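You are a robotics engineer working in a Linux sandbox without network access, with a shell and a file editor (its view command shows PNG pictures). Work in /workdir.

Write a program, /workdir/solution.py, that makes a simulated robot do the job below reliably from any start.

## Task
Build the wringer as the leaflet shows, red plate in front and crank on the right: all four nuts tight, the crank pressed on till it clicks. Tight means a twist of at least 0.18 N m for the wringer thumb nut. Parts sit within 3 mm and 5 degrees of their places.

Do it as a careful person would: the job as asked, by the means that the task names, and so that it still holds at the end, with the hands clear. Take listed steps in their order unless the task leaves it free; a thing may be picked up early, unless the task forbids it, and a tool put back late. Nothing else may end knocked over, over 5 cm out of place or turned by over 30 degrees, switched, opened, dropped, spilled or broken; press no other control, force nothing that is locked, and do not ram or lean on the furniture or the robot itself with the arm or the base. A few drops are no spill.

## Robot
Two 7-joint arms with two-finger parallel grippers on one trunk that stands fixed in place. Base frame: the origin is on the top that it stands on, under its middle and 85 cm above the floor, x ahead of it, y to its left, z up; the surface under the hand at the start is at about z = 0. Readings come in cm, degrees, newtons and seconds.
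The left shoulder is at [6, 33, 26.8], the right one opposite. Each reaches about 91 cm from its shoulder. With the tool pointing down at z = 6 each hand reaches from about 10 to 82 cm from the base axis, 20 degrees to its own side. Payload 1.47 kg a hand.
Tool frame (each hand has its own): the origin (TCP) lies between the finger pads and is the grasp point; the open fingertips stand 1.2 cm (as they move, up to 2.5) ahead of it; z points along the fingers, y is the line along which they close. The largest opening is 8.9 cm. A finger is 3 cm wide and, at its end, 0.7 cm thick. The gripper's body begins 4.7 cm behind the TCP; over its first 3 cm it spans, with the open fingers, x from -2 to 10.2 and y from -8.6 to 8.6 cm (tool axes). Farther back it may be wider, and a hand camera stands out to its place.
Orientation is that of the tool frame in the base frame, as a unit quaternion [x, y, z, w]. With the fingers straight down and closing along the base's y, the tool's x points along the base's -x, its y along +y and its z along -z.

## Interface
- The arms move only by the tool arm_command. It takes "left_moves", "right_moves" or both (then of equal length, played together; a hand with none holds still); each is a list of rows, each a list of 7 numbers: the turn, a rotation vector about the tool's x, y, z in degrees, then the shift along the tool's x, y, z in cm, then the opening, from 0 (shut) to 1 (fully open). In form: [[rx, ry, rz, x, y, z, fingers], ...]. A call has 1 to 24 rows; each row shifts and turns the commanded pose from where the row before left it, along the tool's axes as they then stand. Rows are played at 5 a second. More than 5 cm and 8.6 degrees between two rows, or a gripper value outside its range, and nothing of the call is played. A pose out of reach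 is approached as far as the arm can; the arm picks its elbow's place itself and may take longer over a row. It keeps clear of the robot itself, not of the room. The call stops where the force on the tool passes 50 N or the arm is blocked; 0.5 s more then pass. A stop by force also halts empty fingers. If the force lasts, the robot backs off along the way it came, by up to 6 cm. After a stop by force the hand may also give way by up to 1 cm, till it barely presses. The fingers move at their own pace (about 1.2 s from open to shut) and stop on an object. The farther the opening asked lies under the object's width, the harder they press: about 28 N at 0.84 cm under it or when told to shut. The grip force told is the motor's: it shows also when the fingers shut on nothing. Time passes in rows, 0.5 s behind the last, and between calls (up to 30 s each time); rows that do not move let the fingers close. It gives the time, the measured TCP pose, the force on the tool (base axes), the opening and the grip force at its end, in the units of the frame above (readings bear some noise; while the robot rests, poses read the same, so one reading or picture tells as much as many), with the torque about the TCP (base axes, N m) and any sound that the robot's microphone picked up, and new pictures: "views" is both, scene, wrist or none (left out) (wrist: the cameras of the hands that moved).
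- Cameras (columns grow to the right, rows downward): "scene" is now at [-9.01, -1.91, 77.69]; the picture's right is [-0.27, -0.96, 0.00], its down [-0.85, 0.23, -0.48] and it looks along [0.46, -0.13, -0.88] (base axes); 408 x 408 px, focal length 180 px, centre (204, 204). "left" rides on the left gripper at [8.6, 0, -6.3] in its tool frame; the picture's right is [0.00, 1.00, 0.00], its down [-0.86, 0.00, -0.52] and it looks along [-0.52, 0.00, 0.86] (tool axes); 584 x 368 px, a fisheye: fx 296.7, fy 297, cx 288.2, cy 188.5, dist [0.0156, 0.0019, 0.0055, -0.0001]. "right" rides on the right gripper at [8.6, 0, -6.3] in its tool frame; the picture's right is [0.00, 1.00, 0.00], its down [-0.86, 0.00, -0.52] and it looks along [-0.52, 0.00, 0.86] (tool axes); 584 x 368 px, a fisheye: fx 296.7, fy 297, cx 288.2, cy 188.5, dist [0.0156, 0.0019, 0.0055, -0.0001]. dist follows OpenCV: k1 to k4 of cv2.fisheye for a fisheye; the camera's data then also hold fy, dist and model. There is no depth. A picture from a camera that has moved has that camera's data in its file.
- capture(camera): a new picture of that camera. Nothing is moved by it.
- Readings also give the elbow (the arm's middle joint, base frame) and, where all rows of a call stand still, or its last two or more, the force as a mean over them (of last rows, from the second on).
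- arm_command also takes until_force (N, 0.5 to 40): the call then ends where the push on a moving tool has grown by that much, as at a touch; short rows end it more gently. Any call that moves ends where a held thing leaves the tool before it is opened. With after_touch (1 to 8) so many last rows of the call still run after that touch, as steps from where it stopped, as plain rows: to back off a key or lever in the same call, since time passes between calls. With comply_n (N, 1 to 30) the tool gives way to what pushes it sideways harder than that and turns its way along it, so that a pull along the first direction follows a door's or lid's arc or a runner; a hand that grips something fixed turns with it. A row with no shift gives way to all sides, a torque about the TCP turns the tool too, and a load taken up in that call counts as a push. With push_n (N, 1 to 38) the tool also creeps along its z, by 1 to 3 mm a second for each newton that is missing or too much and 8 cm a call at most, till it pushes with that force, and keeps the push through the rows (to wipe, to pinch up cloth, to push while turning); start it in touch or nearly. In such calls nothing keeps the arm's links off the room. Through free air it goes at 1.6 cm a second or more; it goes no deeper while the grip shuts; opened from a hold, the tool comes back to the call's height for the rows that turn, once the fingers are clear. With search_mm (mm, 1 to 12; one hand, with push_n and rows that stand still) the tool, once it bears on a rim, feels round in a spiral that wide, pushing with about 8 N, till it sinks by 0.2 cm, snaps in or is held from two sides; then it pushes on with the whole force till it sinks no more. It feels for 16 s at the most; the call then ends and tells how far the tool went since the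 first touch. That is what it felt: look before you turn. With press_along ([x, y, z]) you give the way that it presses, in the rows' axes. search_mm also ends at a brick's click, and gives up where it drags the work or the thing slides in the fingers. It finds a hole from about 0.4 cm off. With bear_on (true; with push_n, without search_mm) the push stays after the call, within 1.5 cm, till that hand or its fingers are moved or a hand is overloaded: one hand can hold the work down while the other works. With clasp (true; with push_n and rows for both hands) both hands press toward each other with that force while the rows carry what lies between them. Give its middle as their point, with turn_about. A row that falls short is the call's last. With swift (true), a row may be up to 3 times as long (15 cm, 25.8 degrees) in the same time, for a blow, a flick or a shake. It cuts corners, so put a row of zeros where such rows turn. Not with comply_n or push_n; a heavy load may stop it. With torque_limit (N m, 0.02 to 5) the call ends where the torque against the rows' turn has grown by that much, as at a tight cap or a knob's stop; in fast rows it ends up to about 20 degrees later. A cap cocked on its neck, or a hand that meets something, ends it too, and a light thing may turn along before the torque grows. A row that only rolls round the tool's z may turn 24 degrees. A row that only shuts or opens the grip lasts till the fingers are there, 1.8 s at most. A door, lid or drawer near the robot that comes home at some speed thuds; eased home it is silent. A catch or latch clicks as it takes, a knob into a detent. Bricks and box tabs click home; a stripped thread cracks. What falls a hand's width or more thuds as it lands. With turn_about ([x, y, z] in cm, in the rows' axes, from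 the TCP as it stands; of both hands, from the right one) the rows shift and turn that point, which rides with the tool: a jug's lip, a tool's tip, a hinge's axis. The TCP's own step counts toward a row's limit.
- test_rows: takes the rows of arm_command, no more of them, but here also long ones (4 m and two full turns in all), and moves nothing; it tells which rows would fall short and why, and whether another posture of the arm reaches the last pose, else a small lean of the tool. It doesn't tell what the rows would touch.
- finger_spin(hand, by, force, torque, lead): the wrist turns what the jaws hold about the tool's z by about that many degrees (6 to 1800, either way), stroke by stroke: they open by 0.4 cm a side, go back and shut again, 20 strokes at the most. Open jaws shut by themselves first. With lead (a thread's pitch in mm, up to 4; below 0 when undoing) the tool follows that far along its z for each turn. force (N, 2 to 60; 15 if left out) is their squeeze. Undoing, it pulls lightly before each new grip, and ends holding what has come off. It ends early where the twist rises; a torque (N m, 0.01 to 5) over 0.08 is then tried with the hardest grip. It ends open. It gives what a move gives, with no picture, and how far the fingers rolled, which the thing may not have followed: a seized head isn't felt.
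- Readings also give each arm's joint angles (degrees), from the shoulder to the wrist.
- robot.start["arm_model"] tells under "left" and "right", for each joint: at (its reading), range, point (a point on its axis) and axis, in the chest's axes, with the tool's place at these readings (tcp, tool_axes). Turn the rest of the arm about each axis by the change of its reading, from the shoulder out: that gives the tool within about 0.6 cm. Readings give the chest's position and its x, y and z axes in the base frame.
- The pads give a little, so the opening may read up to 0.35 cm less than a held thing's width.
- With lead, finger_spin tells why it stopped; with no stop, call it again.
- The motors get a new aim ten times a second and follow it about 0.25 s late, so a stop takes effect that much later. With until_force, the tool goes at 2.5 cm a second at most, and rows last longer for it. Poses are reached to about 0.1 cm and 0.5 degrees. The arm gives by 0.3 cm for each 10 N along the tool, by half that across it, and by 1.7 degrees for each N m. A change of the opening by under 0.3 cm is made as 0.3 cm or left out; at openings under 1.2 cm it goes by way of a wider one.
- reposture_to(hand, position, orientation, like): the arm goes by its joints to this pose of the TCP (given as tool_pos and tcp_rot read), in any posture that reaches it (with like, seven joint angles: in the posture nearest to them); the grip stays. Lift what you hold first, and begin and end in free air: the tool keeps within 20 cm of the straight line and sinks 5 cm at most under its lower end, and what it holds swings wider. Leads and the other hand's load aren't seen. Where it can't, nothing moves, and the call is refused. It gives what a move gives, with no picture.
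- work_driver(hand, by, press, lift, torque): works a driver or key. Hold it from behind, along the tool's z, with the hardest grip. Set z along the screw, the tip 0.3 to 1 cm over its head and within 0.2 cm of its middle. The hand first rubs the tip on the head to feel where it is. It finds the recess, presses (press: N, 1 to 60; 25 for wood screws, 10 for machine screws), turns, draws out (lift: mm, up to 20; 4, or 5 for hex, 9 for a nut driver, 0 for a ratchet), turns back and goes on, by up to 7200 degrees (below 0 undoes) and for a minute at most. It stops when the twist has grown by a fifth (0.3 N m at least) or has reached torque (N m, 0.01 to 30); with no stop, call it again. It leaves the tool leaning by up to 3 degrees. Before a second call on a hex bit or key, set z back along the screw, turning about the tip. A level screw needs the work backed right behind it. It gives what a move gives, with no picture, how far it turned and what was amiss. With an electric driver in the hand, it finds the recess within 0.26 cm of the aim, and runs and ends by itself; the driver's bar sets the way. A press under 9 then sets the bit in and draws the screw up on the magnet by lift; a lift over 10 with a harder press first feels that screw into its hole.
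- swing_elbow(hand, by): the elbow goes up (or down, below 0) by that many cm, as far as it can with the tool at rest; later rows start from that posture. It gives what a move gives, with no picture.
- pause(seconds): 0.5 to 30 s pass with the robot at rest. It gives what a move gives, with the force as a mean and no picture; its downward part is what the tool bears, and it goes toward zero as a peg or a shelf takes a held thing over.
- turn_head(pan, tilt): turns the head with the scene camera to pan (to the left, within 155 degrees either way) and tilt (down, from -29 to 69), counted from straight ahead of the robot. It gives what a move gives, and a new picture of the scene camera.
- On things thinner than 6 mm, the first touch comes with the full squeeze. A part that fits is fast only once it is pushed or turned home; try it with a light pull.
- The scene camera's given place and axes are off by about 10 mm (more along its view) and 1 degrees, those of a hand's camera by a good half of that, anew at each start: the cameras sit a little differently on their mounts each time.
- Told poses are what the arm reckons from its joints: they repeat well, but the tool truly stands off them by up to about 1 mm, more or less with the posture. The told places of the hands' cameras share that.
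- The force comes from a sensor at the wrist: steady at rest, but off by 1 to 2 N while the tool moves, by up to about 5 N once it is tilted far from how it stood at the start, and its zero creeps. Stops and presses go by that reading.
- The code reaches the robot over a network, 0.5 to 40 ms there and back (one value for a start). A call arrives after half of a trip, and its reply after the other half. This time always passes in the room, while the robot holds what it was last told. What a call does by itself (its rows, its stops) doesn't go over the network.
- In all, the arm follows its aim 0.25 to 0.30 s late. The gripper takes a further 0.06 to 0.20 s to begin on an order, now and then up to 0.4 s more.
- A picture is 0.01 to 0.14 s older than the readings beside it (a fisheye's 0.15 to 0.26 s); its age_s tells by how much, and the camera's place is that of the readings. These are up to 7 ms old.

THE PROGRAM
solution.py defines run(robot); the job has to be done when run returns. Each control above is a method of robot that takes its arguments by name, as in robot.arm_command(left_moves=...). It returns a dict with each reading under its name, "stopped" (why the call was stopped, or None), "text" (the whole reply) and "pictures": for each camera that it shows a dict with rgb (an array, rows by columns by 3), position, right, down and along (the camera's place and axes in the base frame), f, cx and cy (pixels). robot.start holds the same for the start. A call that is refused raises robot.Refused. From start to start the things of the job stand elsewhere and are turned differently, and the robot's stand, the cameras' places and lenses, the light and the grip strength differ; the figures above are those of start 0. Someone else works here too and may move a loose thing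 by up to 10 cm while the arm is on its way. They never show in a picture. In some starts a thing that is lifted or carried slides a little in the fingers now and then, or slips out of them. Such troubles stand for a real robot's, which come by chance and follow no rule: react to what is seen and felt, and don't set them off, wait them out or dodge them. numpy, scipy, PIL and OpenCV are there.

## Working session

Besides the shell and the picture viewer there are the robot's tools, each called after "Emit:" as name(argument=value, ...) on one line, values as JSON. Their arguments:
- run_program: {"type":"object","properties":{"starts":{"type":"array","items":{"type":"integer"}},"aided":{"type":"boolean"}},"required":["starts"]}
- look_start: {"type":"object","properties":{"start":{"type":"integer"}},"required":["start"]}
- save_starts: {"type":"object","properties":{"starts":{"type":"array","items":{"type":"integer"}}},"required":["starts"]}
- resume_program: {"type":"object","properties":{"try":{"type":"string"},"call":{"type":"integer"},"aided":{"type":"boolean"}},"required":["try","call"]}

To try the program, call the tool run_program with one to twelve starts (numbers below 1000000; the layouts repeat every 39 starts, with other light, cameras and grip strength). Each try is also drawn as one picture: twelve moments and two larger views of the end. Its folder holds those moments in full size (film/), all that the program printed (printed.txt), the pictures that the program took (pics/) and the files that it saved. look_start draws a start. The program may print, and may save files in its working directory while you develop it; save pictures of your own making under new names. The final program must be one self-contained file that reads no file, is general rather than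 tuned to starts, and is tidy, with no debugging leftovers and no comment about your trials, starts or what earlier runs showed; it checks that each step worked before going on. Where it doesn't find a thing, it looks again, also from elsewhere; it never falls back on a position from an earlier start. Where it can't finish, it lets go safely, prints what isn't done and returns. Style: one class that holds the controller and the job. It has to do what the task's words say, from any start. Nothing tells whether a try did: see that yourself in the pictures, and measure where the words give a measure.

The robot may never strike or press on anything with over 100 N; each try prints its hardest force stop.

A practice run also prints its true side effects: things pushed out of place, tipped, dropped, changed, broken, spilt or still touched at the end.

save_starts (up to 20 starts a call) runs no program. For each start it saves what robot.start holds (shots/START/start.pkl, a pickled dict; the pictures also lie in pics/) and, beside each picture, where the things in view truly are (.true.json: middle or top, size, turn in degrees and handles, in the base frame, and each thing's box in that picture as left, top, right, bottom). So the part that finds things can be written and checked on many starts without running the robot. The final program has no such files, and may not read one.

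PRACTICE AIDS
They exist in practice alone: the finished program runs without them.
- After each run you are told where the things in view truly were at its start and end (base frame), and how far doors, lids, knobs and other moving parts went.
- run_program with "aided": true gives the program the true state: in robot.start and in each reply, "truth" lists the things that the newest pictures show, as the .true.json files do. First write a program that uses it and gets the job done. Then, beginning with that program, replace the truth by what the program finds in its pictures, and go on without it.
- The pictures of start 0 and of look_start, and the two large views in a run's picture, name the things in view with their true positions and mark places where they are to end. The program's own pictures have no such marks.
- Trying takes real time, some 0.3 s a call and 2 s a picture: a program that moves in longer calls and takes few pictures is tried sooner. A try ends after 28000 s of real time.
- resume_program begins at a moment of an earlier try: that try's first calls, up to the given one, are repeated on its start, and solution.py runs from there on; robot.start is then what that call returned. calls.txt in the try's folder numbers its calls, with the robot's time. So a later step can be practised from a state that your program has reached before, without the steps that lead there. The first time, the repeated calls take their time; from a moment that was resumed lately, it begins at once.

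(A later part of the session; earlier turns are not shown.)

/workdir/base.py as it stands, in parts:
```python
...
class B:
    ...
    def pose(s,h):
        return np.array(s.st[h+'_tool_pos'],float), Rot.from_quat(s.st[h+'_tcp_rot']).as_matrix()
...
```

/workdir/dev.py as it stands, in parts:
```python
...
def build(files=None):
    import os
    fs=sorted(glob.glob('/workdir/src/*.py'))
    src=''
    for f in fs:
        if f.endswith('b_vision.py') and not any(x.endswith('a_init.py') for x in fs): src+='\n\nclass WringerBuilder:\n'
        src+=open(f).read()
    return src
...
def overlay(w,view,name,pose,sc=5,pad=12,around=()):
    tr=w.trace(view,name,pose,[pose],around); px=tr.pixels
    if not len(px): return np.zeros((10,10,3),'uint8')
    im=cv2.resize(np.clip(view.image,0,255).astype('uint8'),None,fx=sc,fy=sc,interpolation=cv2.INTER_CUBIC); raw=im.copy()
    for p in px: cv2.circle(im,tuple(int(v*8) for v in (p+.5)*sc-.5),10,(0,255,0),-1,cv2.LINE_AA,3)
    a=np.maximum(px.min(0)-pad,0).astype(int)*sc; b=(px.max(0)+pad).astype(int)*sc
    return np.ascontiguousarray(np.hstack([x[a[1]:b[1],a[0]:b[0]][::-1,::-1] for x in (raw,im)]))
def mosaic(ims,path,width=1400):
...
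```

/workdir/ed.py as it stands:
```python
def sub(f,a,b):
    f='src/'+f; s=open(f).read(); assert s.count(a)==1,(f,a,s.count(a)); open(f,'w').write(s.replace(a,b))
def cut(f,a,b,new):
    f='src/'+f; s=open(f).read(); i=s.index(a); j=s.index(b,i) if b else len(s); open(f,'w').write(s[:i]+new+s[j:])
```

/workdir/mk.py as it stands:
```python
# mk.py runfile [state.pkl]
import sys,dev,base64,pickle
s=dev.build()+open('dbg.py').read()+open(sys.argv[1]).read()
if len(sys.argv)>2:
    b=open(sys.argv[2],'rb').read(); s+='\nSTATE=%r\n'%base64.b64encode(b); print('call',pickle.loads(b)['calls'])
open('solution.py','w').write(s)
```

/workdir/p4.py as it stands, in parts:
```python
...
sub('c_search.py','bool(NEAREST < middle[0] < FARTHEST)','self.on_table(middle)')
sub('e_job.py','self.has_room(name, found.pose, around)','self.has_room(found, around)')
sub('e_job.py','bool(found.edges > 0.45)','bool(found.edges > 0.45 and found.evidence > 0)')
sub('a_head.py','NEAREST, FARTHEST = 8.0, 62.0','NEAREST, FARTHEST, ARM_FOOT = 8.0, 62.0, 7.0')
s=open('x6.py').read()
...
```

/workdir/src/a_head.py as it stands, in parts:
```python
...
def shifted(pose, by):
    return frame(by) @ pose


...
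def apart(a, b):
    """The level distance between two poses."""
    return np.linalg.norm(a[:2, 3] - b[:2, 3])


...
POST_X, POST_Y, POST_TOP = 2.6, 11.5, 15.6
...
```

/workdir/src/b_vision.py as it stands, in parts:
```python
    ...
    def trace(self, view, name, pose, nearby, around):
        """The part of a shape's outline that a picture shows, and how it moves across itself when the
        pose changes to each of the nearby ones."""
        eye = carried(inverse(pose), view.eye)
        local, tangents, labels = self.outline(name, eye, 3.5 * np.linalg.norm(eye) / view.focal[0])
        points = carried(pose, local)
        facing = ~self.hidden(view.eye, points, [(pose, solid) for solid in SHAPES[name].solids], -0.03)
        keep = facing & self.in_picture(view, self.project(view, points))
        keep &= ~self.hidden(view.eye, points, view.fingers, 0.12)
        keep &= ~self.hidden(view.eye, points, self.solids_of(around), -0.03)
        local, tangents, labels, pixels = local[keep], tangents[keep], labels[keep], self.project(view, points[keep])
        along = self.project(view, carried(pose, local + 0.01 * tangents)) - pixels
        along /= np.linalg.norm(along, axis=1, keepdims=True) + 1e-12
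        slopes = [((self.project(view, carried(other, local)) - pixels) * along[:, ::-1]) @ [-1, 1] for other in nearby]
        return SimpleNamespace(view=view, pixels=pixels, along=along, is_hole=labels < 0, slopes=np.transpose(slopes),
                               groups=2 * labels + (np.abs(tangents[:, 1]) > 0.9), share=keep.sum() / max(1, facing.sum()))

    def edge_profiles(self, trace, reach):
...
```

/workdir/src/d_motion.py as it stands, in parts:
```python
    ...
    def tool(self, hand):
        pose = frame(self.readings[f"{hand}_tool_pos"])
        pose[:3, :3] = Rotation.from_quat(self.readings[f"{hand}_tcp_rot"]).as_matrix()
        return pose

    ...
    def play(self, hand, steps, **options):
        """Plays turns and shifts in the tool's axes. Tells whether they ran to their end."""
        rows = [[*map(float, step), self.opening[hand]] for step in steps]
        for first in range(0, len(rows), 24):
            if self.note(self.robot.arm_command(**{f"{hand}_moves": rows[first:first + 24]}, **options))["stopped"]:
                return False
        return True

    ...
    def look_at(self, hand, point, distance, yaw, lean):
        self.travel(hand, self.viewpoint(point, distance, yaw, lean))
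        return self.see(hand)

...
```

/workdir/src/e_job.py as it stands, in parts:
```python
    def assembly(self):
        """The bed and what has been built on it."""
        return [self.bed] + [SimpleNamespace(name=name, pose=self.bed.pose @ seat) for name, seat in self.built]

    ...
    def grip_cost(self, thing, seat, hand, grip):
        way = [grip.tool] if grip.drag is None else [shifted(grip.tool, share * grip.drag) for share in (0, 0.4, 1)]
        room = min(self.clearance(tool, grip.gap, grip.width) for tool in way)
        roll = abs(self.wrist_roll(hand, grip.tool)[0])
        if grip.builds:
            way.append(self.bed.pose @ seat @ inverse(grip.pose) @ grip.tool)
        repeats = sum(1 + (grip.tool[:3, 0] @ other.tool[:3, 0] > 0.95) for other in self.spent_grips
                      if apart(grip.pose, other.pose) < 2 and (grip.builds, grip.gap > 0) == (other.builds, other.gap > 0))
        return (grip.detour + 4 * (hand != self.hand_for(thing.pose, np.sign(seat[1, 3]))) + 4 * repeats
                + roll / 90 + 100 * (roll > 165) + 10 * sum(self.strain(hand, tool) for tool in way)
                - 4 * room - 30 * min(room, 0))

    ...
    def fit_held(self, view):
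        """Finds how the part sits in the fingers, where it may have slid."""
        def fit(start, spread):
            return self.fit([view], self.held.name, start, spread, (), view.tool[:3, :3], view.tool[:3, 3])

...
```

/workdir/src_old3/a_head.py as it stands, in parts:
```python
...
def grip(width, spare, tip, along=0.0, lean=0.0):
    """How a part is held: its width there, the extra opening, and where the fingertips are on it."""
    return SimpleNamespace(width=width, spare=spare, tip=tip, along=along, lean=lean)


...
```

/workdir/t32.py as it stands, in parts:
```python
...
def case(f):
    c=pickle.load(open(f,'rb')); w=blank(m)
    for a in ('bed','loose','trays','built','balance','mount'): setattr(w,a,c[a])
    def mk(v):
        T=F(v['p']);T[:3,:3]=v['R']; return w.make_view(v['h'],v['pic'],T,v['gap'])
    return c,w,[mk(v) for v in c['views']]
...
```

```bash
cd /workdir; cat final.py; python final.py /tmp/f.py; awk 'length>120{print FILENAME": "FNR": "$0}' /tmp/f.py; sleep 500; grep -c . o1.txt o2.txt; grep BAD o1.txt o2.txt
```

```text
# writes the tidy self-contained program
import re,sys,dev
s=dev.build()
s=re.sub(r'^ *self\.(say\(.*|trouble\(\))\n','',s,flags=re.M)
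def rep(a,b):
    global s
    assert s.count(a)==1,a
    s=s.replace(a,b)
rep('places, miss = self.adjust_mount','places = self.adjust_mount')
rep('return list(unknown[7:].reshape(-1, 3)), np.median(np.abs(misses(unknown)[7 + len(places):]))','return list(unknown[7:].reshape(-1, 3))')
rep('''            if self.bed is None:
                self.survey()
            for name, place in STEPS[len(self.built):]:''','''            self.survey()
            for name, place in STEPS:''')
s=s.rstrip()+'\n\n\ndef run(robot):\n    WringerBuilder(robot).build()\n'
compile(s,'solution.py','exec'); open(sys.argv[1] if len(sys.argv)>1 else 'solution.py','w').write(s)
print(len(s.split('\n')),'lines; longer than 120:',[i+1 for i,l in enumerate(s.split('\n')) if len(l)>120])
1470 lines; longer than 120: [99, 404, 438, 957, 968, 1086, 1212, 1353, 1361]
/tmp/f.py: 99:     return SimpleNamespace(solids=solids, colours=colours, holes=np.reshape(holes, (-1, 3)), bore=bore, rest=rest, tilts=tilts,
/tmp/f.py: 404:                                groups=2 * labels + (np.abs(tangents[:, 1]) > 0.9), share=keep.sum() / max(1, facing.sum()))
/tmp/f.py: 438:         found = SimpleNamespace(name=name, pose=start, change=change, edges=0.0, evidence=0.0, holes=0.0, tint=0.0, seen=0.0)
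/tmp/f.py: 957:         return [self.look_at(hand, spot[:3, 3], 28, yaw, 5) for yaw in sorted(yaws[np.argsort(blocked, kind="stable")[:3]])]
/tmp/f.py: 968:                 on_posts = [shifted(self.bed.pose @ seat, lift * Z) for lift in np.arange(0, POST_TOP - seat[2, 3], 0.9)]
/tmp/f.py: 1086:                       if apart(grip.pose, other.pose) < 2 and (grip.builds, grip.gap > 0) == (other.builds, other.gap > 0))
/tmp/f.py: 1212:         found = self.fit([view], "bed", self.bed.pose, [0.2, 0.2, 0.03, 0.05, 0.05, 0.6], [*self.assembly()[1:], *around])
/tmp/f.py: 1353:             found = self.fit([view], "stub", stub, [0.2, 0.2, 0.02, 0.1, 0.01, 0.1], [self.fit_held(view)], stub[:3, :3])
/tmp/f.py: 1361:                 self.play(hand, np.zeros((3, 6)), push_n=8, search_mm=3, press_along=list(inward @ self.tool(hand)[:3, :3]))
o1.txt:61
o2.txt:62
o2.txt:BAD crank_021_start60_261 rank -1/0 none tilt 7 z4.4 8+1s
```

```bash
cd /workdir; python - <<'E'
from ed import *
sub('a_head.py','''    return SimpleNamespace(solids=solids, colours=colours, holes=np.reshape(holes, (-1, 3)), bore=bore, rest=rest, tilts=tilts,
                           points=np.concatenate(points), middle=solids[0].pose[:3, 3] if solids else None)''','''    return SimpleNamespace(solids=solids, colours=colours, holes=np.reshape(holes, (-1, 3)), bore=bore, rest=rest,
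                           tilts=tilts, points=np.concatenate(points), middle=solids[0].pose[:3, 3] if solids else None)''')
sub('b_vision.py','''        return SimpleNamespace(view=view, pixels=pixels, along=along, is_hole=labels < 0, slopes=np.transpose(slopes),
                               groups=2 * labels + (np.abs(tangents[:, 1]) > 0.9), share=keep.sum() / max(1, facing.sum()))''','''        return SimpleNamespace(view=view, pixels=pixels, along=along, is_hole=labels < 0, slopes=np.transpose(slopes),
                               groups=2 * labels + (np.abs(tangents[:, 1]) > 0.9),
                               share=keep.sum() / max(1, facing.sum()))''')
sub('b_vision.py','edges=0.0, evidence=0.0, holes=0.0, tint=0.0, seen=0.0)','edges=0, evidence=0, holes=0, tint=0, seen=0)')
sub('e_job.py','''        return [self.look_at(hand, spot[:3, 3], 28, yaw, 5) for yaw in sorted(yaws[np.argsort(blocked, kind="stable")[:3]])]''','''        clearest = yaws[np.argsort(blocked, kind="stable")[:3]]
        return [self.look_at(hand, spot[:3, 3], 28, yaw, 5) for yaw in sorted(clearest)]''')
sub('e_job.py','''                on_posts = [shifted(self.bed.pose @ seat, lift * Z) for lift in np.arange(0, POST_TOP - seat[2, 3], 0.9)]
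''','''                on_posts = [self.bed.pose @ shifted(seat, up * Z) for up in np.arange(0, POST_TOP - seat[2, 3], 0.9)]
''')
sub('e_job.py','''        repeats = sum(1 + (grip.tool[:3, 0] @ other.tool[:3, 0] > 0.95) for other in self.spent_grips
                      if apart(grip.pose, other.pose) < 2 and (grip.builds, grip.gap > 0) == (other.builds, other.gap > 0))''','''        alike = [other for other in self.spent_grips if (other.builds, other.gap > 0) == (grip.builds, grip.gap > 0)]
        repeats = sum(1 + (grip.tool[:3, 0] @ o.tool[:3, 0] > 0.95) for o in alike if apart(grip.pose, o.pose) < 2)''')
sub('e_job.py','''        found = self.fit([view], "bed", self.bed.pose, [0.2, 0.2, 0.03, 0.05, 0.05, 0.6], [*self.assembly()[1:], *around])
''','''        around = [*self.assembly()[1:], *around]
        found = self.fit([view], "bed", self.bed.pose, [0.2, 0.2, 0.03, 0.05, 0.05, 0.6], around)
''')
sub('e_job.py','''            found = self.fit([view], "stub", stub, [0.2, 0.2, 0.02, 0.1, 0.01, 0.1], [self.fit_held(view)], stub[:3, :3])
''','''            crank = self.fit_held(view)
            found = self.fit([view], "stub", stub, [0.2, 0.2, 0.02, 0.1, 0.01, 0.1], [crank], stub[:3, :3])
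''')
sub('e_job.py','''                self.play(hand, np.zeros((3, 6)), push_n=8, search_mm=3, press_along=list(inward @ self.tool(hand)[:3, :3]))
''','''                along = (inward @ self.tool(hand)[:3, :3]).tolist()
                self.play(hand, np.zeros((3, 6)), push_n=8, search_mm=3, press_along=along)
''')
E
python final.py /tmp/f.py; cat > t35.py <<'E'
from t32 import *
ims=[]
for f in sys.argv[1:]:
    c,w,views=case(f'hs/{f}.pkl'); ims+=[overlay(w,y,c['name'],c['pose'],2,30) for y in views]
mosaic(ims,'v/a.png',1300)
E
python t35.py crank_021_start60_261; sleep 420;  grep -c . o1.txt o2.txt; grep BAD o1.txt o2.txt
```

```text
1475 lines; longer than 120: []
o1.txt:88
o2.txt:90
o2.txt:BAD crank_021_start60_261 rank -1/0 none tilt 7 z4.4 8+1s
o2.txt:BAD nut_022_start52_45 rank 1/2 0 e0.97/0.97 t1.00 d5.69 a0 tilt 0 z1.4 2+4s
o2.txt:BAD nut_022_start54_34 rank 0/2 0 e0.97/0.73 t0.73 d0.11 a21 tilt 21 z1.3 2+15s
o2.txt:BAD pan_022_start56_199 rank -1/1 0 e0.77/0.34 t0.46 d4.04 a3 tilt 0 z2.1 11+5s
```

View /workdir/v/a.png

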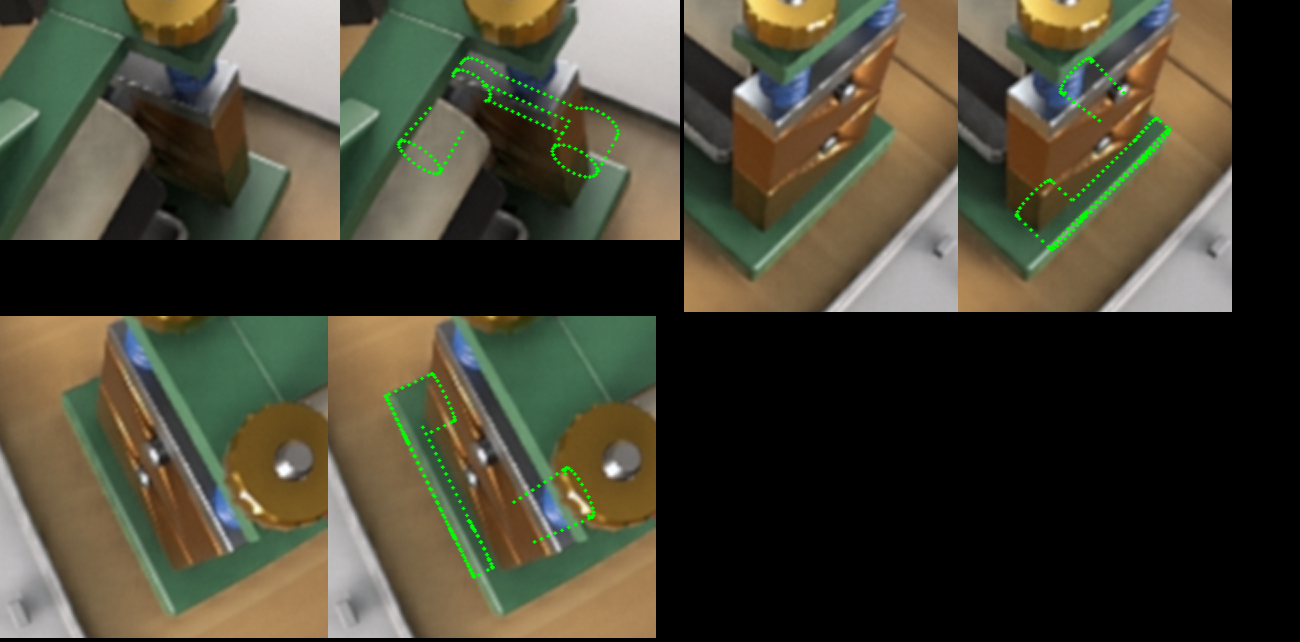

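```bash
cd /workdir; sleep 560; grep -c . o1.txt o2.txt; grep BAD o1.txt o2.txt
```

```text
o1.txt:124
o2.txt:123
o2.txt:BAD crank_021_start60_261 rank -1/0 none tilt 7 z4.4 8+1s
o2.txt:BAD nut_022_start52_45 rank 1/2 0 e0.97/0.97 t1.00 d5.69 a0 tilt 0 z1.4 2+4s
o2.txt:BAD nut_022_start54_34 rank 0/2 0 e0.97/0.73 t0.73 d0.11 a21 tilt 21 z1.3 2+15s
o2.txt:BAD pan_022_start56_199 rank -1/1 0 e0.77/0.34 t0.46 d4.04 a3 tilt 0 z2.1 11+5s
o2.txt:BAD sprin_021_start54_118 rank 0/4 0 e0.62/0.62 t0.79 d0.46 a26 tilt 2 z11.4 1+10s
o2.txt:BAD sprin_023_start65_89 rank 0/1 0 e0.68/0.67 t0.95 d0.04 a12 tilt 82 z0.8 2+9s
```

```bash
cd /workdir; sed -i "s/^SEED = .*/SEED = 2; P0 = 0.17; P = {'crank': 0.6, 'nut': 0.25, 'pan': 0.4, 'black roller': 0.6, 'cream roller': 0.6, 'bridge': 0.7}; RESUME = 'drop'/" x6.py; python mk.py x6.py; rm -f runs/023_*/views.pkl runs/019_*/views.pkl runs/020_*/views.pkl; cp -r src src_old6
```

```text
(no output)
```

Emit:
run_program(starts=[76,77,78,79,80,81,82,83,84,85,86,87])

```text
start 76: the program ran to its end; ended at 2479 s after 810 calls; force stops 0; side effects: none; picture: runs/024_start76/film.png
truly, at the start (base frame, cm): wringer bed middle [32.0, -13.5, 7.8], turned -90.0 degrees; bearing block middle [49.0, 25.7, 2.4], turned 0.0 degrees; blue spring middle [31.5, 23.0, 1.5], turned -90.0 degrees; bearing block middle [43.5, 25.7, 2.4], turned 0.0 degrees; blue spring middle [31.5, 28.2, 1.5], turned -90.0 degrees; pressure plate middle [37.7, 25.7, 0.9], turned 0.0 degrees; black roller middle [36.5, 7.5, 2.5], turned -90.0 degrees; bearing block middle [48.4, -57.3, 2.4], turned 1.0 degrees; blue spring middle [30.8, -54.8, 1.5], turned -89.0 degrees; bearing block middle [42.9, -57.3, 2.4], turned 1.0 degrees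; blue spring middle [30.9, -60.0, 1.5], turned -89.0 degrees; pressure plate middle [37.1, -57.4, 0.9], turned 1.0 degrees; cream roller middle [36.4, -39.2, 2.5], turned -89.0 degrees; white drip pan middle [42.2, -47.3, 1.0], turned 1.0 degrees; wringer bridge middle [36.5, 15.7, 1.6], turned 0.0 degrees; wringer thumb nut middle [25.0, 22.7, 1.1], turned -90.0 degrees
truly, at the end (base frame, cm): wringer bed middle [32.0, -13.5, 7.8], turned -90.0 degrees; bearing block middle [32.0, -1.9, 8.0], turned 90.0 degrees; bearing block middle [32.0, -2.0, 4.1], turned 90.0 degrees; pressure plate middle [37.7, 25.7, 0.9], turned 0.0 degrees; black roller middle [32.0, -13.4, 5.4], turned 0.0 degrees; bearing block middle [32.0, -25.1, 8.0], turned -90.0 degrees; blue spring middle [30.8, -54.8, 1.5], turned -89.0 degrees; bearing block middle [31.9, -25.1, 4.1], turned -90.0 degrees; blue spring middle [30.9, -60.0, 1.5], turned -89.0 degrees; pressure plate middle [37.1, -57.4, 0.9], turned 1.0 degrees; cream roller middle [31.9, -14.8, 9.3], turned 180.0 degrees; white drip pan middle [32.0, -13.6, 2.7], turned 90.0 degrees; wringer bridge middle [36.5, 15.7, 1.6], turned 0.0 degrees; wringer thumb nut middle [25.0, 22.7, 1.1], turned -90.0 degrees; wringer thumb nut middle [25.0, 28.4, 1.1], turned -90.0 degrees; wringer thumb nut middle [24.3, -54.6, 1.1], turned -89.0 degrees
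built 6 real 4093 ['pan4', 'cre20!'] ['Not finished: the cream roller could not be put in place. Still to be ']

start 77: the program ran to its end; ended at 2534 s after 858 calls; force stops 0; side effects: none; picture: runs/024_start77/film.png
truly, at the start (base frame, cm): wringer bed middle [29.4, -8.3, 7.8], turned -93.0 degrees; bearing block middle [49.0, 30.7, 2.4], turned 0.0 degrees; blue spring middle [31.5, 28.0, 1.5], turned -90.0 degrees; bearing block middle [43.5, 30.7, 2.4], turned 0.0 degrees; blue spring middle [31.5, 33.2, 1.5], turned -90.0 degrees; pressure plate middle [37.7, 30.7, 0.9], turned 0.0 degrees; black roller middle [36.5, 12.5, 2.5], turned -90.0 degrees; bearing block middle [49.0, -52.7, 2.4], turned 0.0 degrees; blue spring middle [31.5, -50.0, 1.5], turned -90.0 degrees; bearing block middle [43.5, -52.7, 2.4], turned 0.0 degrees; blue spring middle [31.5, -55.2, 1.5], turned -90.0 degrees; pressure plate middle [37.7, -52.7, 0.9], turned 0.0 degrees; cream roller middle [37.2, -34.5, 2.5], turned -90.0 degrees; white drip pan middle [43.0, -42.7, 1.0], turned 0.0 degrees; wringer bridge middle [36.5, 20.7, 1.6], turned 0.0 degrees; wringer thumb nut middle [25.0, 27.7, 1.1], turned -90.0 degrees
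truly, at the end (base frame, cm): wringer bed middle [29.4, -8.3, 7.8], turned -93.0 degrees; bearing block middle [30.0, 3.2, 7.9], turned 87.0 degrees; blue spring middle [32.6, 3.0, 12.0], turned 20.0 degrees; bearing block middle [30.0, 3.2, 4.0], turned 87.0 degrees; blue spring middle [27.4, 3.3, 12.0], turned -93.0 degrees; pressure plate middle [30.0, 3.2, 10.4], turned 87.0 degrees; black roller middle [29.3, -8.2, 5.4], turned -3.0 degrees; bearing block middle [28.8, -19.8, 7.9], turned -93.0 degrees; blue spring middle [31.4, -19.9, 12.0], turned 31.0 degrees; bearing block middle [28.8, -19.9, 4.0], turned -93.0 degrees; blue spring middle [26.2, -19.7, 12.0], turned -22.0 degrees; pressure plate middle [28.9, -19.8, 10.4], turned -93.0 degrees; cream roller middle [29.4, -9.5, 9.3], turned 177.0 degrees; white drip pan middle [29.5, -8.4, 2.7], turned -93.0 degrees; wringer bridge middle [29.4, -8.4, 14.3], turned -93.0 degrees; wringer thumb nut middle [27.4, 3.3, 14.6], turned -54.0 degrees
built 19 real 4434 ['spr5', 'bri4'] []

start 78: the program ran to its end; ended at 3123 s after 1074 calls; force stops 0; side effects: wr crank was dropped, not set down; wr roller1 was dropped, not set down; wr block01 was dropped, not set down; wr drip was dropped, not set down; picture: runs/024_start78/film.png
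truly, at the start (base frame, cm): wringer bed middle [31.3, -13.0, 7.8], turned -95.0 degrees; bearing block middle [49.0, 25.7, 2.4], turned 0.0 degrees; blue spring middle [31.5, 23.0, 1.5], turned -90.0 degrees; bearing block middle [43.5, 25.7, 2.4], turned 0.0 degrees; blue spring middle [31.5, 28.2, 1.5], turned -90.0 degrees; pressure plate middle [37.7, 25.7, 0.9], turned 0.0 degrees; black roller middle [36.5, 7.5, 2.5], turned -90.0 degrees; bearing block middle [47.1, -57.5, 2.4], turned -1.0 degrees; blue spring middle [29.7, -54.4, 1.5], turned -91.0 degrees; bearing block middle [41.6, -57.4, 2.4], turned -1.0 degrees; blue spring middle [29.5, -59.6, 1.5], turned -91.0 degrees; pressure plate middle [35.8, -57.3, 0.9], turned -1.0 degrees; cream roller middle [35.8, -39.1, 2.5], turned -91.0 degrees; white drip pan middle [41.3, -47.4, 1.0], turned -1.0 degrees; wringer bridge middle [36.5, 15.7, 1.6], turned 0.0 degrees; wringer thumb nut middle [25.0, 22.7, 1.1], turned -90.0 degrees
truly, at the end (base frame, cm): wringer bed middle [31.3, -13.0, 7.8], turned -95.0 degrees; bearing block middle [32.2, -1.4, 7.9], turned 85.0 degrees; blue spring middle [29.7, -1.3, 12.0], turned 14.0 degrees; bearing block middle [32.2, -1.4, 4.1], turned 85.0 degrees; blue spring middle [34.8, -1.7, 12.0], turned 152.0 degrees; pressure plate middle [32.2, -1.5, 10.4], turned 85.0 degrees; black roller middle [31.1, -13.0, 5.5], turned -5.0 degrees; bearing block middle [30.2, -24.4, 7.9], turned 85.0 degrees; blue spring middle [32.9, -24.7, 12.0], turned -141.0 degrees; bearing block middle [30.2, -24.4, 4.0], turned -95.0 degrees; blue spring middle [27.7, -24.2, 12.0], turned -96.0 degrees; pressure plate middle [30.3, -24.4, 10.4], turned -95.0 degrees; cream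 roller middle [31.0, -14.2, 9.3], turned -5.0 degrees; white drip pan middle [31.7, -13.3, 3.0], turned 88.0 degrees; wringer bridge middle [31.3, -13.0, 14.3], turned 85.0 degrees; wringer thumb nut middle [34.8, -1.7, 14.6], turned -33.0 degrees
built 19 real 5159 ['pan4', 'blo3', 'blo5', 'cre3', 'spr3', 'bri3', 'cra3'] []

start 79: the program ran to its end; ended at 3569 s after 1187 calls; force stops 0; side effects: none; picture: runs/024_start79/film.png
truly, at the start (base frame, cm): wringer bed middle [32.1, -12.6, 7.8], turned -90.0 degrees; bearing block middle [49.0, 25.7, 2.4], turned 0.0 degrees; blue spring middle [31.5, 23.0, 1.5], turned -90.0 degrees; bearing block middle [43.5, 25.7, 2.4], turned 0.0 degrees; blue spring middle [31.5, 28.2, 1.5], turned -90.0 degrees; pressure plate middle [37.7, 25.7, 0.9], turned 0.0 degrees; black roller middle [36.5, 7.5, 2.5], turned -90.0 degrees; bearing block middle [49.0, -57.7, 2.4], turned 0.0 degrees; blue spring middle [31.5, -55.0, 1.5], turned -90.0 degrees; bearing block middle [43.5, -57.7, 2.4], turned 0.0 degrees; blue spring middle [31.5, -60.2, 1.5], turned -90.0 degrees; pressure plate middle [37.7, -57.7, 0.9], turned 0.0 degrees; cream roller middle [37.2, -39.5, 2.5], turned -90.0 degrees; white drip pan middle [43.0, -47.7, 1.0], turned 0.0 degrees; wringer bridge middle [36.5, 15.7, 1.6], turned 0.0 degrees; wringer thumb nut middle [25.0, 22.7, 1.1], turned -90.0 degrees
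truly, at the end (base frame, cm): wringer bed middle [32.1, -12.6, 7.8], turned -90.0 degrees; bearing block middle [32.0, -1.1, 7.9], turned 90.0 degrees; blue spring middle [34.8, -1.1, 12.0], turned -5.0 degrees; bearing block middle [32.1, -1.1, 4.0], turned 89.0 degrees; blue spring middle [29.5, -1.2, 12.0], turned 91.0 degrees; pressure plate middle [32.1, -1.1, 10.4], turned 90.0 degrees; black roller middle [32.0, -12.7, 5.4], turned 0.0 degrees; bearing block middle [32.1, -24.1, 7.9], turned -90.0 degrees; blue spring middle [34.8, -24.1, 12.0], turned -135.0 degrees; bearing block middle [32.1, -24.2, 4.0], turned -90.0 degrees; blue spring middle [29.6, -24.2, 12.0], turned -90.0 degrees; pressure plate middle [32.2, -24.2, 10.4], turned -90.0 degrees; cream roller middle [32.1, -13.8, 9.3], turned -180.0 degrees; white drip pan middle [32.1, -12.6, 2.7], turned -90.0 degrees; wringer bridge middle [32.1, -12.7, 14.3], turned 90.0 degrees; wringer thumb nut middle [34.7, -1.1, 14.6], turned -24.0 degrees
built 19 real 5738 ['blo10', 'bla3'] []

start 80: the program ran to its end; ended at 2929 s after 1067 calls; force stops 0; side effects: none; picture: runs/024_start80/film.png
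truly, at the start (base frame, cm): wringer bed middle [32.0, -8.5, 7.8], turned -90.0 degrees; bearing block middle [49.0, 30.7, 2.4], turned 0.0 degrees; blue spring middle [24.4, 41.3, 1.1], turned 85.0 degrees; bearing block middle [43.5, 30.7, 2.4], turned 0.0 degrees; blue spring middle [31.5, 33.2, 1.5], turned -90.0 degrees; pressure plate middle [37.7, 30.7, 0.9], turned 0.0 degrees; black roller middle [36.5, 12.5, 2.5], turned -90.0 degrees; bearing block middle [49.0, -52.7, 2.4], turned 0.0 degrees; blue spring middle [31.5, -50.0, 1.5], turned -90.0 degrees; bearing block middle [43.5, -52.7, 2.4], turned 0.0 degrees; blue spring middle [31.5, -55.2, 1.5], turned -90.0 degrees; pressure plate middle [37.7, -52.7, 0.9], turned 0.0 degrees; cream roller middle [37.2, -34.5, 2.5], turned -90.0 degrees; white drip pan middle [43.0, -42.7, 1.0], turned 0.0 degrees; wringer bridge middle [36.5, 20.7, 1.6], turned 0.0 degrees; wringer thumb nut middle [25.0, 27.7, 1.1], turned -90.0 degrees
truly, at the end (base frame, cm): wringer bed middle [32.0, -8.5, 7.8], turned -90.0 degrees; bearing block middle [32.0, 3.0, 8.0], turned 90.0 degrees; blue spring middle [24.4, 41.3, 1.1], turned 85.0 degrees; bearing block middle [32.0, 3.1, 4.1], turned 90.0 degrees; pressure plate middle [32.0, 2.9, 10.4], turned 90.0 degrees; black roller middle [32.0, -8.6, 5.4], turned 0.0 degrees; bearing block middle [32.0, -19.9, 8.0], turned -90.0 degrees; blue spring middle [20.6, -54.5, 1.5], turned 169.0 degrees; bearing block middle [32.0, -20.1, 4.1], turned 90.0 degrees; blue spring middle [31.5, -55.3, 1.5], turned -90.0 degrees; pressure plate middle [32.0, -20.1, 10.4], turned 90.0 degrees; cream roller middle [32.0, -9.8, 9.3], turned -180.0 degrees; white drip pan middle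 [31.5, -8.5, 2.9], turned -89.0 degrees; wringer bridge middle [36.5, 20.7, 1.6], turned 0.0 degrees; wringer thumb nut middle [25.0, 27.7, 1.1], turned -90.0 degrees; wringer thumb nut middle [25.0, 33.4, 1.1], turned -90.0 degrees
built 8 real 4379 ['blo4', 'blo5', 'blo3'] ['Not finished: the plate could not be put in place. Still to be fitted:']

start 81: the program ran to its end; ended at 1974 s after 640 calls; force stops 0; side effects: none; picture: runs/024_start81/film.png
truly, at the start (base frame, cm): wringer bed middle [32.9, -13.7, 7.8], turned -92.0 degrees; bearing block middle [49.0, 25.7, 2.4], turned 0.0 degrees; blue spring middle [31.5, 23.0, 1.5], turned -90.0 degrees; bearing block middle [43.5, 25.7, 2.4], turned 0.0 degrees; blue spring middle [31.5, 28.2, 1.5], turned -90.0 degrees; pressure plate middle [37.7, 25.7, 0.9], turned 0.0 degrees; black roller middle [36.5, 7.5, 2.5], turned -90.0 degrees; bearing block middle [49.0, -57.7, 2.4], turned 0.0 degrees; blue spring middle [31.5, -55.0, 1.5], turned -90.0 degrees; bearing block middle [43.5, -57.7, 2.4], turned 0.0 degrees; blue spring middle [31.5, -60.2, 1.5], turned -90.0 degrees; pressure plate middle [37.7, -57.7, 0.9], turned 0.0 degrees; cream roller middle [37.3, -39.5, 2.5], turned -90.0 degrees; white drip pan middle [43.0, -47.7, 1.0], turned 0.0 degrees; wringer bridge middle [36.5, 15.7, 1.6], turned 0.0 degrees; wringer thumb nut middle [25.0, 22.7, 1.1], turned -90.0 degrees
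truly, at the end (base frame, cm): wringer bed middle [32.9, -13.7, 7.8], turned -92.0 degrees; bearing block middle [49.0, 25.7, 2.4], turned 0.0 degrees; bearing block middle [33.3, -2.3, 4.1], turned 88.0 degrees; pressure plate middle [37.7, 25.7, 0.9], turned 0.0 degrees; black roller middle [32.9, -13.7, 5.4], turned 178.0 degrees; bearing block middle [49.0, -57.7, 2.4], turned 0.0 degrees; blue spring middle [31.5, -55.0, 1.5], turned -90.0 degrees; bearing block middle [32.4, -25.2, 4.1], turned -92.0 degrees; blue spring middle [31.5, -60.2, 1.5], turned -90.0 degrees; pressure plate middle [37.7, -57.7, 0.9], turned 0.0 degrees; cream roller middle [37.3, -39.5, 2.5], turned -90.0 degrees; white drip pan middle [33.0, -13.8, 2.7], turned -92.0 degrees; wringer bridge middle [36.5, 15.7, 1.6], turned 0.0 degrees; wringer thumb nut middle [25.0, 22.7, 1.1], turned -90.0 degrees; wringer thumb nut middle [23.5, 28.7, 1.1], turned 164.0 degrees; wringer thumb nut middle [25.0, -54.7, 1.1], turned -90.0 degrees
built 3 real 3394 ['bla20!'] ['Not finished: the black roller could not be put in place. Still to be ']

start 82: the program ran to its end; ended at 2613 s after 865 calls; force stops 0; side effects: none; picture: runs/024_start82/film.png
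truly, at the start (base frame, cm): wringer bed middle [31.7, -14.0, 7.8], turned -90.0 degrees; bearing block middle [49.0, 25.7, 2.4], turned 0.0 degrees; blue spring middle [31.5, 23.0, 1.5], turned -90.0 degrees; bearing block middle [43.5, 25.7, 2.4], turned 0.0 degrees; blue spring middle [31.5, 28.2, 1.5], turned -90.0 degrees; pressure plate middle [37.7, 25.7, 0.9], turned 0.0 degrees; black roller middle [36.5, 7.5, 2.5], turned -90.0 degrees; bearing block middle [47.7, -56.8, 2.4], turned 1.0 degrees; blue spring middle [30.1, -54.4, 1.5], turned -89.0 degrees; bearing block middle [42.2, -56.9, 2.4], turned 1.0 degrees; blue spring middle [30.2, -59.6, 1.5], turned -89.0 degrees; pressure plate middle [36.4, -57.0, 0.9], turned 1.0 degrees; cream roller middle [35.6, -38.8, 2.5], turned -89.0 degrees; white drip pan middle [41.5, -46.9, 1.0], turned 1.0 degrees; wringer bridge middle [36.5, 15.7, 1.6], turned 0.0 degrees; wringer thumb nut middle [23.1, 23.1, 1.1], turned 91.0 degrees
truly, at the end (base frame, cm): wringer bed middle [31.7, -14.0, 7.8], turned -90.0 degrees; bearing block middle [31.6, -2.5, 7.9], turned 89.0 degrees; blue spring middle [29.1, -2.6, 12.0], turned 19.0 degrees; bearing block middle [31.6, -2.5, 4.0], turned 89.0 degrees; blue spring middle [34.3, -2.4, 12.0], turned 90.0 degrees; pressure plate middle [31.7, -2.5, 10.4], turned 90.0 degrees; black roller middle [31.6, -14.1, 5.4], turned 0.0 degrees; bearing block middle [31.8, -25.5, 7.9], turned -89.0 degrees; blue spring middle [29.2, -25.5, 12.0], turned -134.0 degrees; bearing block middle [31.7, -25.5, 4.0], turned -90.0 degrees; blue spring middle [34.4, -25.5, 12.0], turned -89.0 degrees; pressure plate middle [31.9, -25.5, 10.4], turned -90.0 degrees; cream roller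 middle [31.7, -15.3, 9.3], turned -179.0 degrees; white drip pan middle [31.7, -14.0, 2.7], turned -90.0 degrees; wringer bridge middle [31.7, -14.0, 14.3], turned -90.0 degrees; wringer thumb nut middle [34.3, -2.5, 14.6], turned 35.0 degrees
built 19 real 4800 ['pan3', 'bri4', 'nut3'] []

start 83: the program ran to its end; ended at 2194 s after 710 calls; force stops 0; side effects: none; picture: runs/024_start83/film.png
truly, at the start (base frame, cm): wringer bed middle [31.7, -13.3, 7.8], turned -88.0 degrees; bearing block middle [49.0, 25.7, 2.4], turned 0.0 degrees; blue spring middle [31.5, 23.0, 1.5], turned -90.0 degrees; bearing block middle [43.5, 25.7, 2.4], turned 0.0 degrees; blue spring middle [31.5, 28.2, 1.5], turned -90.0 degrees; pressure plate middle [37.7, 25.7, 0.9], turned 0.0 degrees; black roller middle [36.5, 7.5, 2.5], turned -90.0 degrees; bearing block middle [49.0, -57.7, 2.4], turned 0.0 degrees; blue spring middle [31.5, -55.0, 1.5], turned -90.0 degrees; bearing block middle [43.5, -57.7, 2.4], turned 0.0 degrees; blue spring middle [31.5, -60.2, 1.5], turned -90.0 degrees; pressure plate middle [37.7, -57.7, 0.9], turned 0.0 degrees; cream roller middle [37.3, -39.5, 2.5], turned -90.0 degrees; white drip pan middle [43.0, -47.7, 1.0], turned 0.0 degrees; wringer bridge middle [36.5, 15.7, 1.6], turned 0.0 degrees; wringer thumb nut middle [25.0, 22.7, 1.1], turned -90.0 degrees
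truly, at the end (base frame, cm): wringer bed middle [31.7, -13.3, 7.8], turned -88.0 degrees; bearing block middle [31.3, -1.8, 8.0], turned 92.0 degrees; blue spring middle [31.5, 23.0, 1.5], turned -90.0 degrees; bearing block middle [31.3, -1.8, 4.1], turned 93.0 degrees; pressure plate middle [37.7, 25.7, 0.9], turned 0.0 degrees; black roller middle [31.8, -13.4, 5.4], turned 2.0 degrees; bearing block middle [32.3, -24.8, 8.0], turned -88.0 degrees; blue spring middle [31.6, -55.1, 1.5], turned -90.0 degrees; bearing block middle [32.2, -24.8, 4.1], turned -87.0 degrees; blue spring middle [31.6, -60.3, 1.5], turned -90.0 degrees; pressure plate middle [37.8, -57.8, 0.9], turned 0.0 degrees; cream roller middle [53.3, -23.7, 1.9], turned -179.0 degrees; white drip pan middle [31.6, -13.2, 2.7], turned -88.0 degrees; wringer bridge middle [36.5, 15.7, 1.6], turned 0.0 degrees; wringer thumb nut middle [25.0, 22.7, 1.1], turned -90.0 degrees; wringer thumb nut middle [25.0, 28.4, 1.1], turned -90.0 degrees
built 6 real 3747 ['cre20!'] ['Not finished: the cream roller could not be put in place. Still to be ']

start 84: the program ran to its end; ended at 3433 s after 1217 calls; force stops 0; side effects: none; picture: runs/024_start84/film.png
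truly, at the start (base frame, cm): wringer bed middle [29.6, -12.9, 7.8], turned -88.0 degrees; bearing block middle [49.0, 25.7, 2.4], turned 0.0 degrees; blue spring middle [31.5, 23.0, 1.5], turned -90.0 degrees; bearing block middle [43.5, 25.7, 2.4], turned 0.0 degrees; blue spring middle [31.5, 28.2, 1.5], turned -90.0 degrees; pressure plate middle [37.7, 25.7, 0.9], turned 0.0 degrees; black roller middle [36.5, 7.5, 2.5], turned -90.0 degrees; bearing block middle [49.0, -57.7, 2.4], turned 0.0 degrees; blue spring middle [31.5, -55.0, 1.5], turned -90.0 degrees; bearing block middle [43.5, -57.7, 2.4], turned 0.0 degrees; blue spring middle [31.5, -60.2, 1.5], turned -90.0 degrees; pressure plate middle [37.7, -57.7, 0.9], turned 0.0 degrees; cream roller middle [37.2, -39.5, 2.5], turned -90.0 degrees; white drip pan middle [43.0, -47.7, 1.0], turned 0.0 degrees; wringer bridge middle [36.5, 15.7, 1.6], turned 0.0 degrees; wringer thumb nut middle [25.0, 22.7, 1.1], turned -90.0 degrees
truly, at the end (base frame, cm): wringer bed middle [29.6, -12.9, 7.8], turned -88.0 degrees; bearing block middle [29.1, -1.5, 8.0], turned 92.0 degrees; blue spring middle [31.8, -1.4, 12.0], turned 21.0 degrees; bearing block middle [29.2, -1.4, 4.1], turned 92.0 degrees; blue spring middle [26.6, -1.6, 12.0], turned 92.0 degrees; pressure plate middle [29.1, -1.5, 10.4], turned 92.0 degrees; black roller middle [29.5, -13.1, 5.4], turned 2.0 degrees; bearing block middle [30.0, -24.5, 8.0], turned -88.0 degrees; blue spring middle [32.6, -24.3, 12.0], turned -133.0 degrees; bearing block middle [29.9, -24.5, 4.1], turned -88.0 degrees; blue spring middle [27.3, -24.5, 12.0], turned -89.0 degrees; pressure plate middle [30.1, -24.5, 10.4], turned -88.0 degrees; cream roller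 middle [29.5, -14.4, 9.3], turned -178.0 degrees; white drip pan middle [29.6, -13.0, 2.7], turned -88.0 degrees; wringer bridge middle [44.0, -11.5, 1.2], turned 92.0 degrees; wringer thumb nut middle [25.0, 22.7, 1.1], turned -90.0 degrees
built 13 real 4938 ['cre4', 'bri20!'] ['Not finished: the bridge could not be put in place. Still to be fitted']

start 85: the program ran to its end; ended at 4818 s after 1676 calls; force stops 0; side effects: wr block10 was dropped, not set down; wr bridge was dropped, not set down; wr roller0 was dropped, not set down; wr block00 was dropped, not set down; picture: runs/024_start85/film.png
truly, at the start (base frame, cm): wringer bed middle [31.8, -18.8, 7.8], turned -96.0 degrees; bearing block middle [49.0, 20.7, 2.4], turned 0.0 degrees; blue spring middle [31.5, 18.0, 1.5], turned -90.0 degrees; bearing block middle [43.5, 20.7, 2.4], turned 0.0 degrees; blue spring middle [31.4, 28.7, 1.1], turned 166.0 degrees; pressure plate middle [37.7, 20.7, 0.9], turned 0.0 degrees; black roller middle [36.5, 2.5, 2.5], turned -90.0 degrees; bearing block middle [49.0, -62.7, 2.4], turned 0.0 degrees; blue spring middle [31.5, -60.0, 1.5], turned -90.0 degrees; bearing block middle [43.5, -62.7, 2.4], turned 0.0 degrees; blue spring middle [31.5, -65.2, 1.5], turned -90.0 degrees; pressure plate middle [37.7, -62.7, 0.9], turned 0.0 degrees; cream roller middle [37.2, -44.5, 2.5], turned -90.0 degrees; white drip pan middle [43.0, -52.7, 1.0], turned 0.0 degrees; wringer bridge middle [36.5, 10.7, 1.6], turned 0.0 degrees; wringer thumb nut middle [25.0, 17.7, 1.1], turned -90.0 degrees
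truly, at the end (base frame, cm): 
built 13 real 6768 ['pan3', 'blo8', 'bla18', 'blo3', 'bri20!'] ['Not finished: the bridge could not be put in place. Still to be fitted']

start 86: the program ran to its end; ended at 4384 s after 1557 calls; force stops 0; side effects: none; picture: runs/024_start86/film.png
truly, at the start (base frame, cm): wringer bed middle [32.0, -13.5, 7.8], turned -90.0 degrees; bearing block middle [49.0, 25.7, 2.4], turned 0.0 degrees; blue spring middle [31.5, 23.0, 1.5], turned -90.0 degrees; bearing block middle [43.5, 25.7, 2.4], turned 0.0 degrees; blue spring middle [31.5, 28.2, 1.5], turned -90.0 degrees; pressure plate middle [37.7, 25.7, 0.9], turned 0.0 degrees; black roller middle [36.5, 7.5, 2.5], turned -90.0 degrees; bearing block middle [48.7, -56.8, 2.4], turned 1.0 degrees; blue spring middle [31.2, -54.6, 1.5], turned -89.0 degrees; bearing block middle [43.2, -56.9, 2.4], turned 1.0 degrees; blue spring middle [31.3, -59.8, 1.5], turned -89.0 degrees; pressure plate middle [37.4, -57.1, 0.9], turned 1.0 degrees; cream roller middle [36.5, -38.9, 2.5], turned -89.0 degrees; white drip pan middle [42.5, -47.0, 1.0], turned 1.0 degrees; wringer bridge middle [36.5, 15.7, 1.6], turned 0.0 degrees; wringer thumb nut middle [25.0, 22.7, 1.1], turned -90.0 degrees
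truly, at the end (base frame, cm): wringer bed middle [32.0, -13.5, 7.8], turned -90.0 degrees; bearing block middle [32.1, -2.0, 8.0], turned 91.0 degrees; blue spring middle [34.6, -1.9, 12.0], turned 20.0 degrees; bearing block middle [32.0, -1.9, 4.1], turned 90.0 degrees; blue spring middle [29.4, -2.0, 12.0], turned 91.0 degrees; pressure plate middle [32.0, -2.0, 10.4], turned 91.0 degrees; black roller middle [32.0, -13.4, 5.4], turned 0.0 degrees; bearing block middle [32.0, -24.9, 8.0], turned 90.0 degrees; blue spring middle [29.4, -24.9, 12.0], turned -134.0 degrees; bearing block middle [31.9, -25.0, 4.1], turned -88.0 degrees; blue spring middle [34.5, -25.0, 12.0], turned -113.0 degrees; pressure plate middle [32.1, -25.0, 10.4], turned -90.0 degrees; cream roller middle [32.1, -14.8, 9.3], turned 180.0 degrees; white drip pan middle [31.9, -13.5, 2.7], turned 90.0 degrees; wringer bridge middle [45.8, -10.3, 1.2], turned 90.0 degrees; wringer thumb nut middle [24.7, 23.1, 1.1], turned -90.0 degrees
built 13 real 6232 ['pan6', 'bla7', 'blo10', 'spr4', 'bri20!'] ['Not finished: the bridge could not be put in place. Still to be fitted']

start 87: the program ran to its end; ended at 5419 s after 1781 calls; force stops 1, the hardest at 50 N; side effects: wr roller0 was dropped, not set down; wr block01 was dropped, not set down; wr drip was dropped, not set down; wr crank was dropped, not set down; wr plate0 was dropped, not set down; picture: runs/024_start87/film.png
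truly, at the start (base frame, cm): wringer bed middle [32.0, -13.5, 7.8], turned -90.0 degrees; bearing block middle [49.0, 25.7, 2.4], turned 0.0 degrees; blue spring middle [31.5, 23.0, 1.5], turned -90.0 degrees; bearing block middle [43.5, 25.7, 2.4], turned 0.0 degrees; blue spring middle [31.5, 28.2, 1.5], turned -90.0 degrees; pressure plate middle [37.7, 25.7, 0.9], turned 0.0 degrees; black roller middle [36.5, 7.5, 2.5], turned -90.0 degrees; bearing block middle [49.0, -57.7, 2.4], turned 0.0 degrees; blue spring middle [31.5, -55.0, 1.5], turned -90.0 degrees; bearing block middle [43.5, -57.7, 2.4], turned 0.0 degrees; blue spring middle [31.5, -60.2, 1.5], turned -90.0 degrees; pressure plate middle [37.7, -57.7, 0.9], turned 0.0 degrees; cream roller middle [37.2, -39.5, 2.5], turned -90.0 degrees; white drip pan middle [43.0, -47.7, 1.0], turned 0.0 degrees; wringer bridge middle [36.5, 15.7, 1.6], turned 0.0 degrees; wringer thumb nut middle [23.5, 23.2, 1.1], turned -30.0 degrees
truly, at the end (base frame, cm): wringer bed middle [32.0, -13.5, 7.8], turned -90.0 degrees; bearing block middle [32.0, -2.1, 7.9], turned 90.0 degrees; blue spring middle [34.7, -2.0, 12.0], turned -11.0 degrees; bearing block middle [31.9, -2.0, 4.0], turned 91.0 degrees; blue spring middle [29.4, -2.0, 12.0], turned 89.0 degrees; pressure plate middle [32.0, -2.1, 10.4], turned 90.0 degrees; black roller middle [31.9, -13.5, 5.4], turned 180.0 degrees; bearing block middle [32.0, -25.1, 7.9], turned -90.0 degrees; blue spring middle [29.4, -25.0, 12.0], turned -136.0 degrees; bearing block middle [31.9, -25.0, 4.0], turned -90.0 degrees; blue spring middle [34.6, -25.0, 12.0], turned -90.0 degrees; pressure plate middle [32.1, -25.0, 10.4], turned -91.0 degrees; cream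 roller middle [32.0, -14.8, 9.3], turned 0.0 degrees; white drip pan middle [31.9, -13.5, 2.7], turned 90.0 degrees; wringer bridge middle [32.0, -13.5, 14.3], turned 90.0 degrees; wringer thumb nut middle [34.6, -2.0, 14.6], turned -28.0 degrees
built 19 real 8383 ['pan3', 'bla20', 'blo7', 'blo3', 'pla8', 'spr3', 'cra5'] []
```

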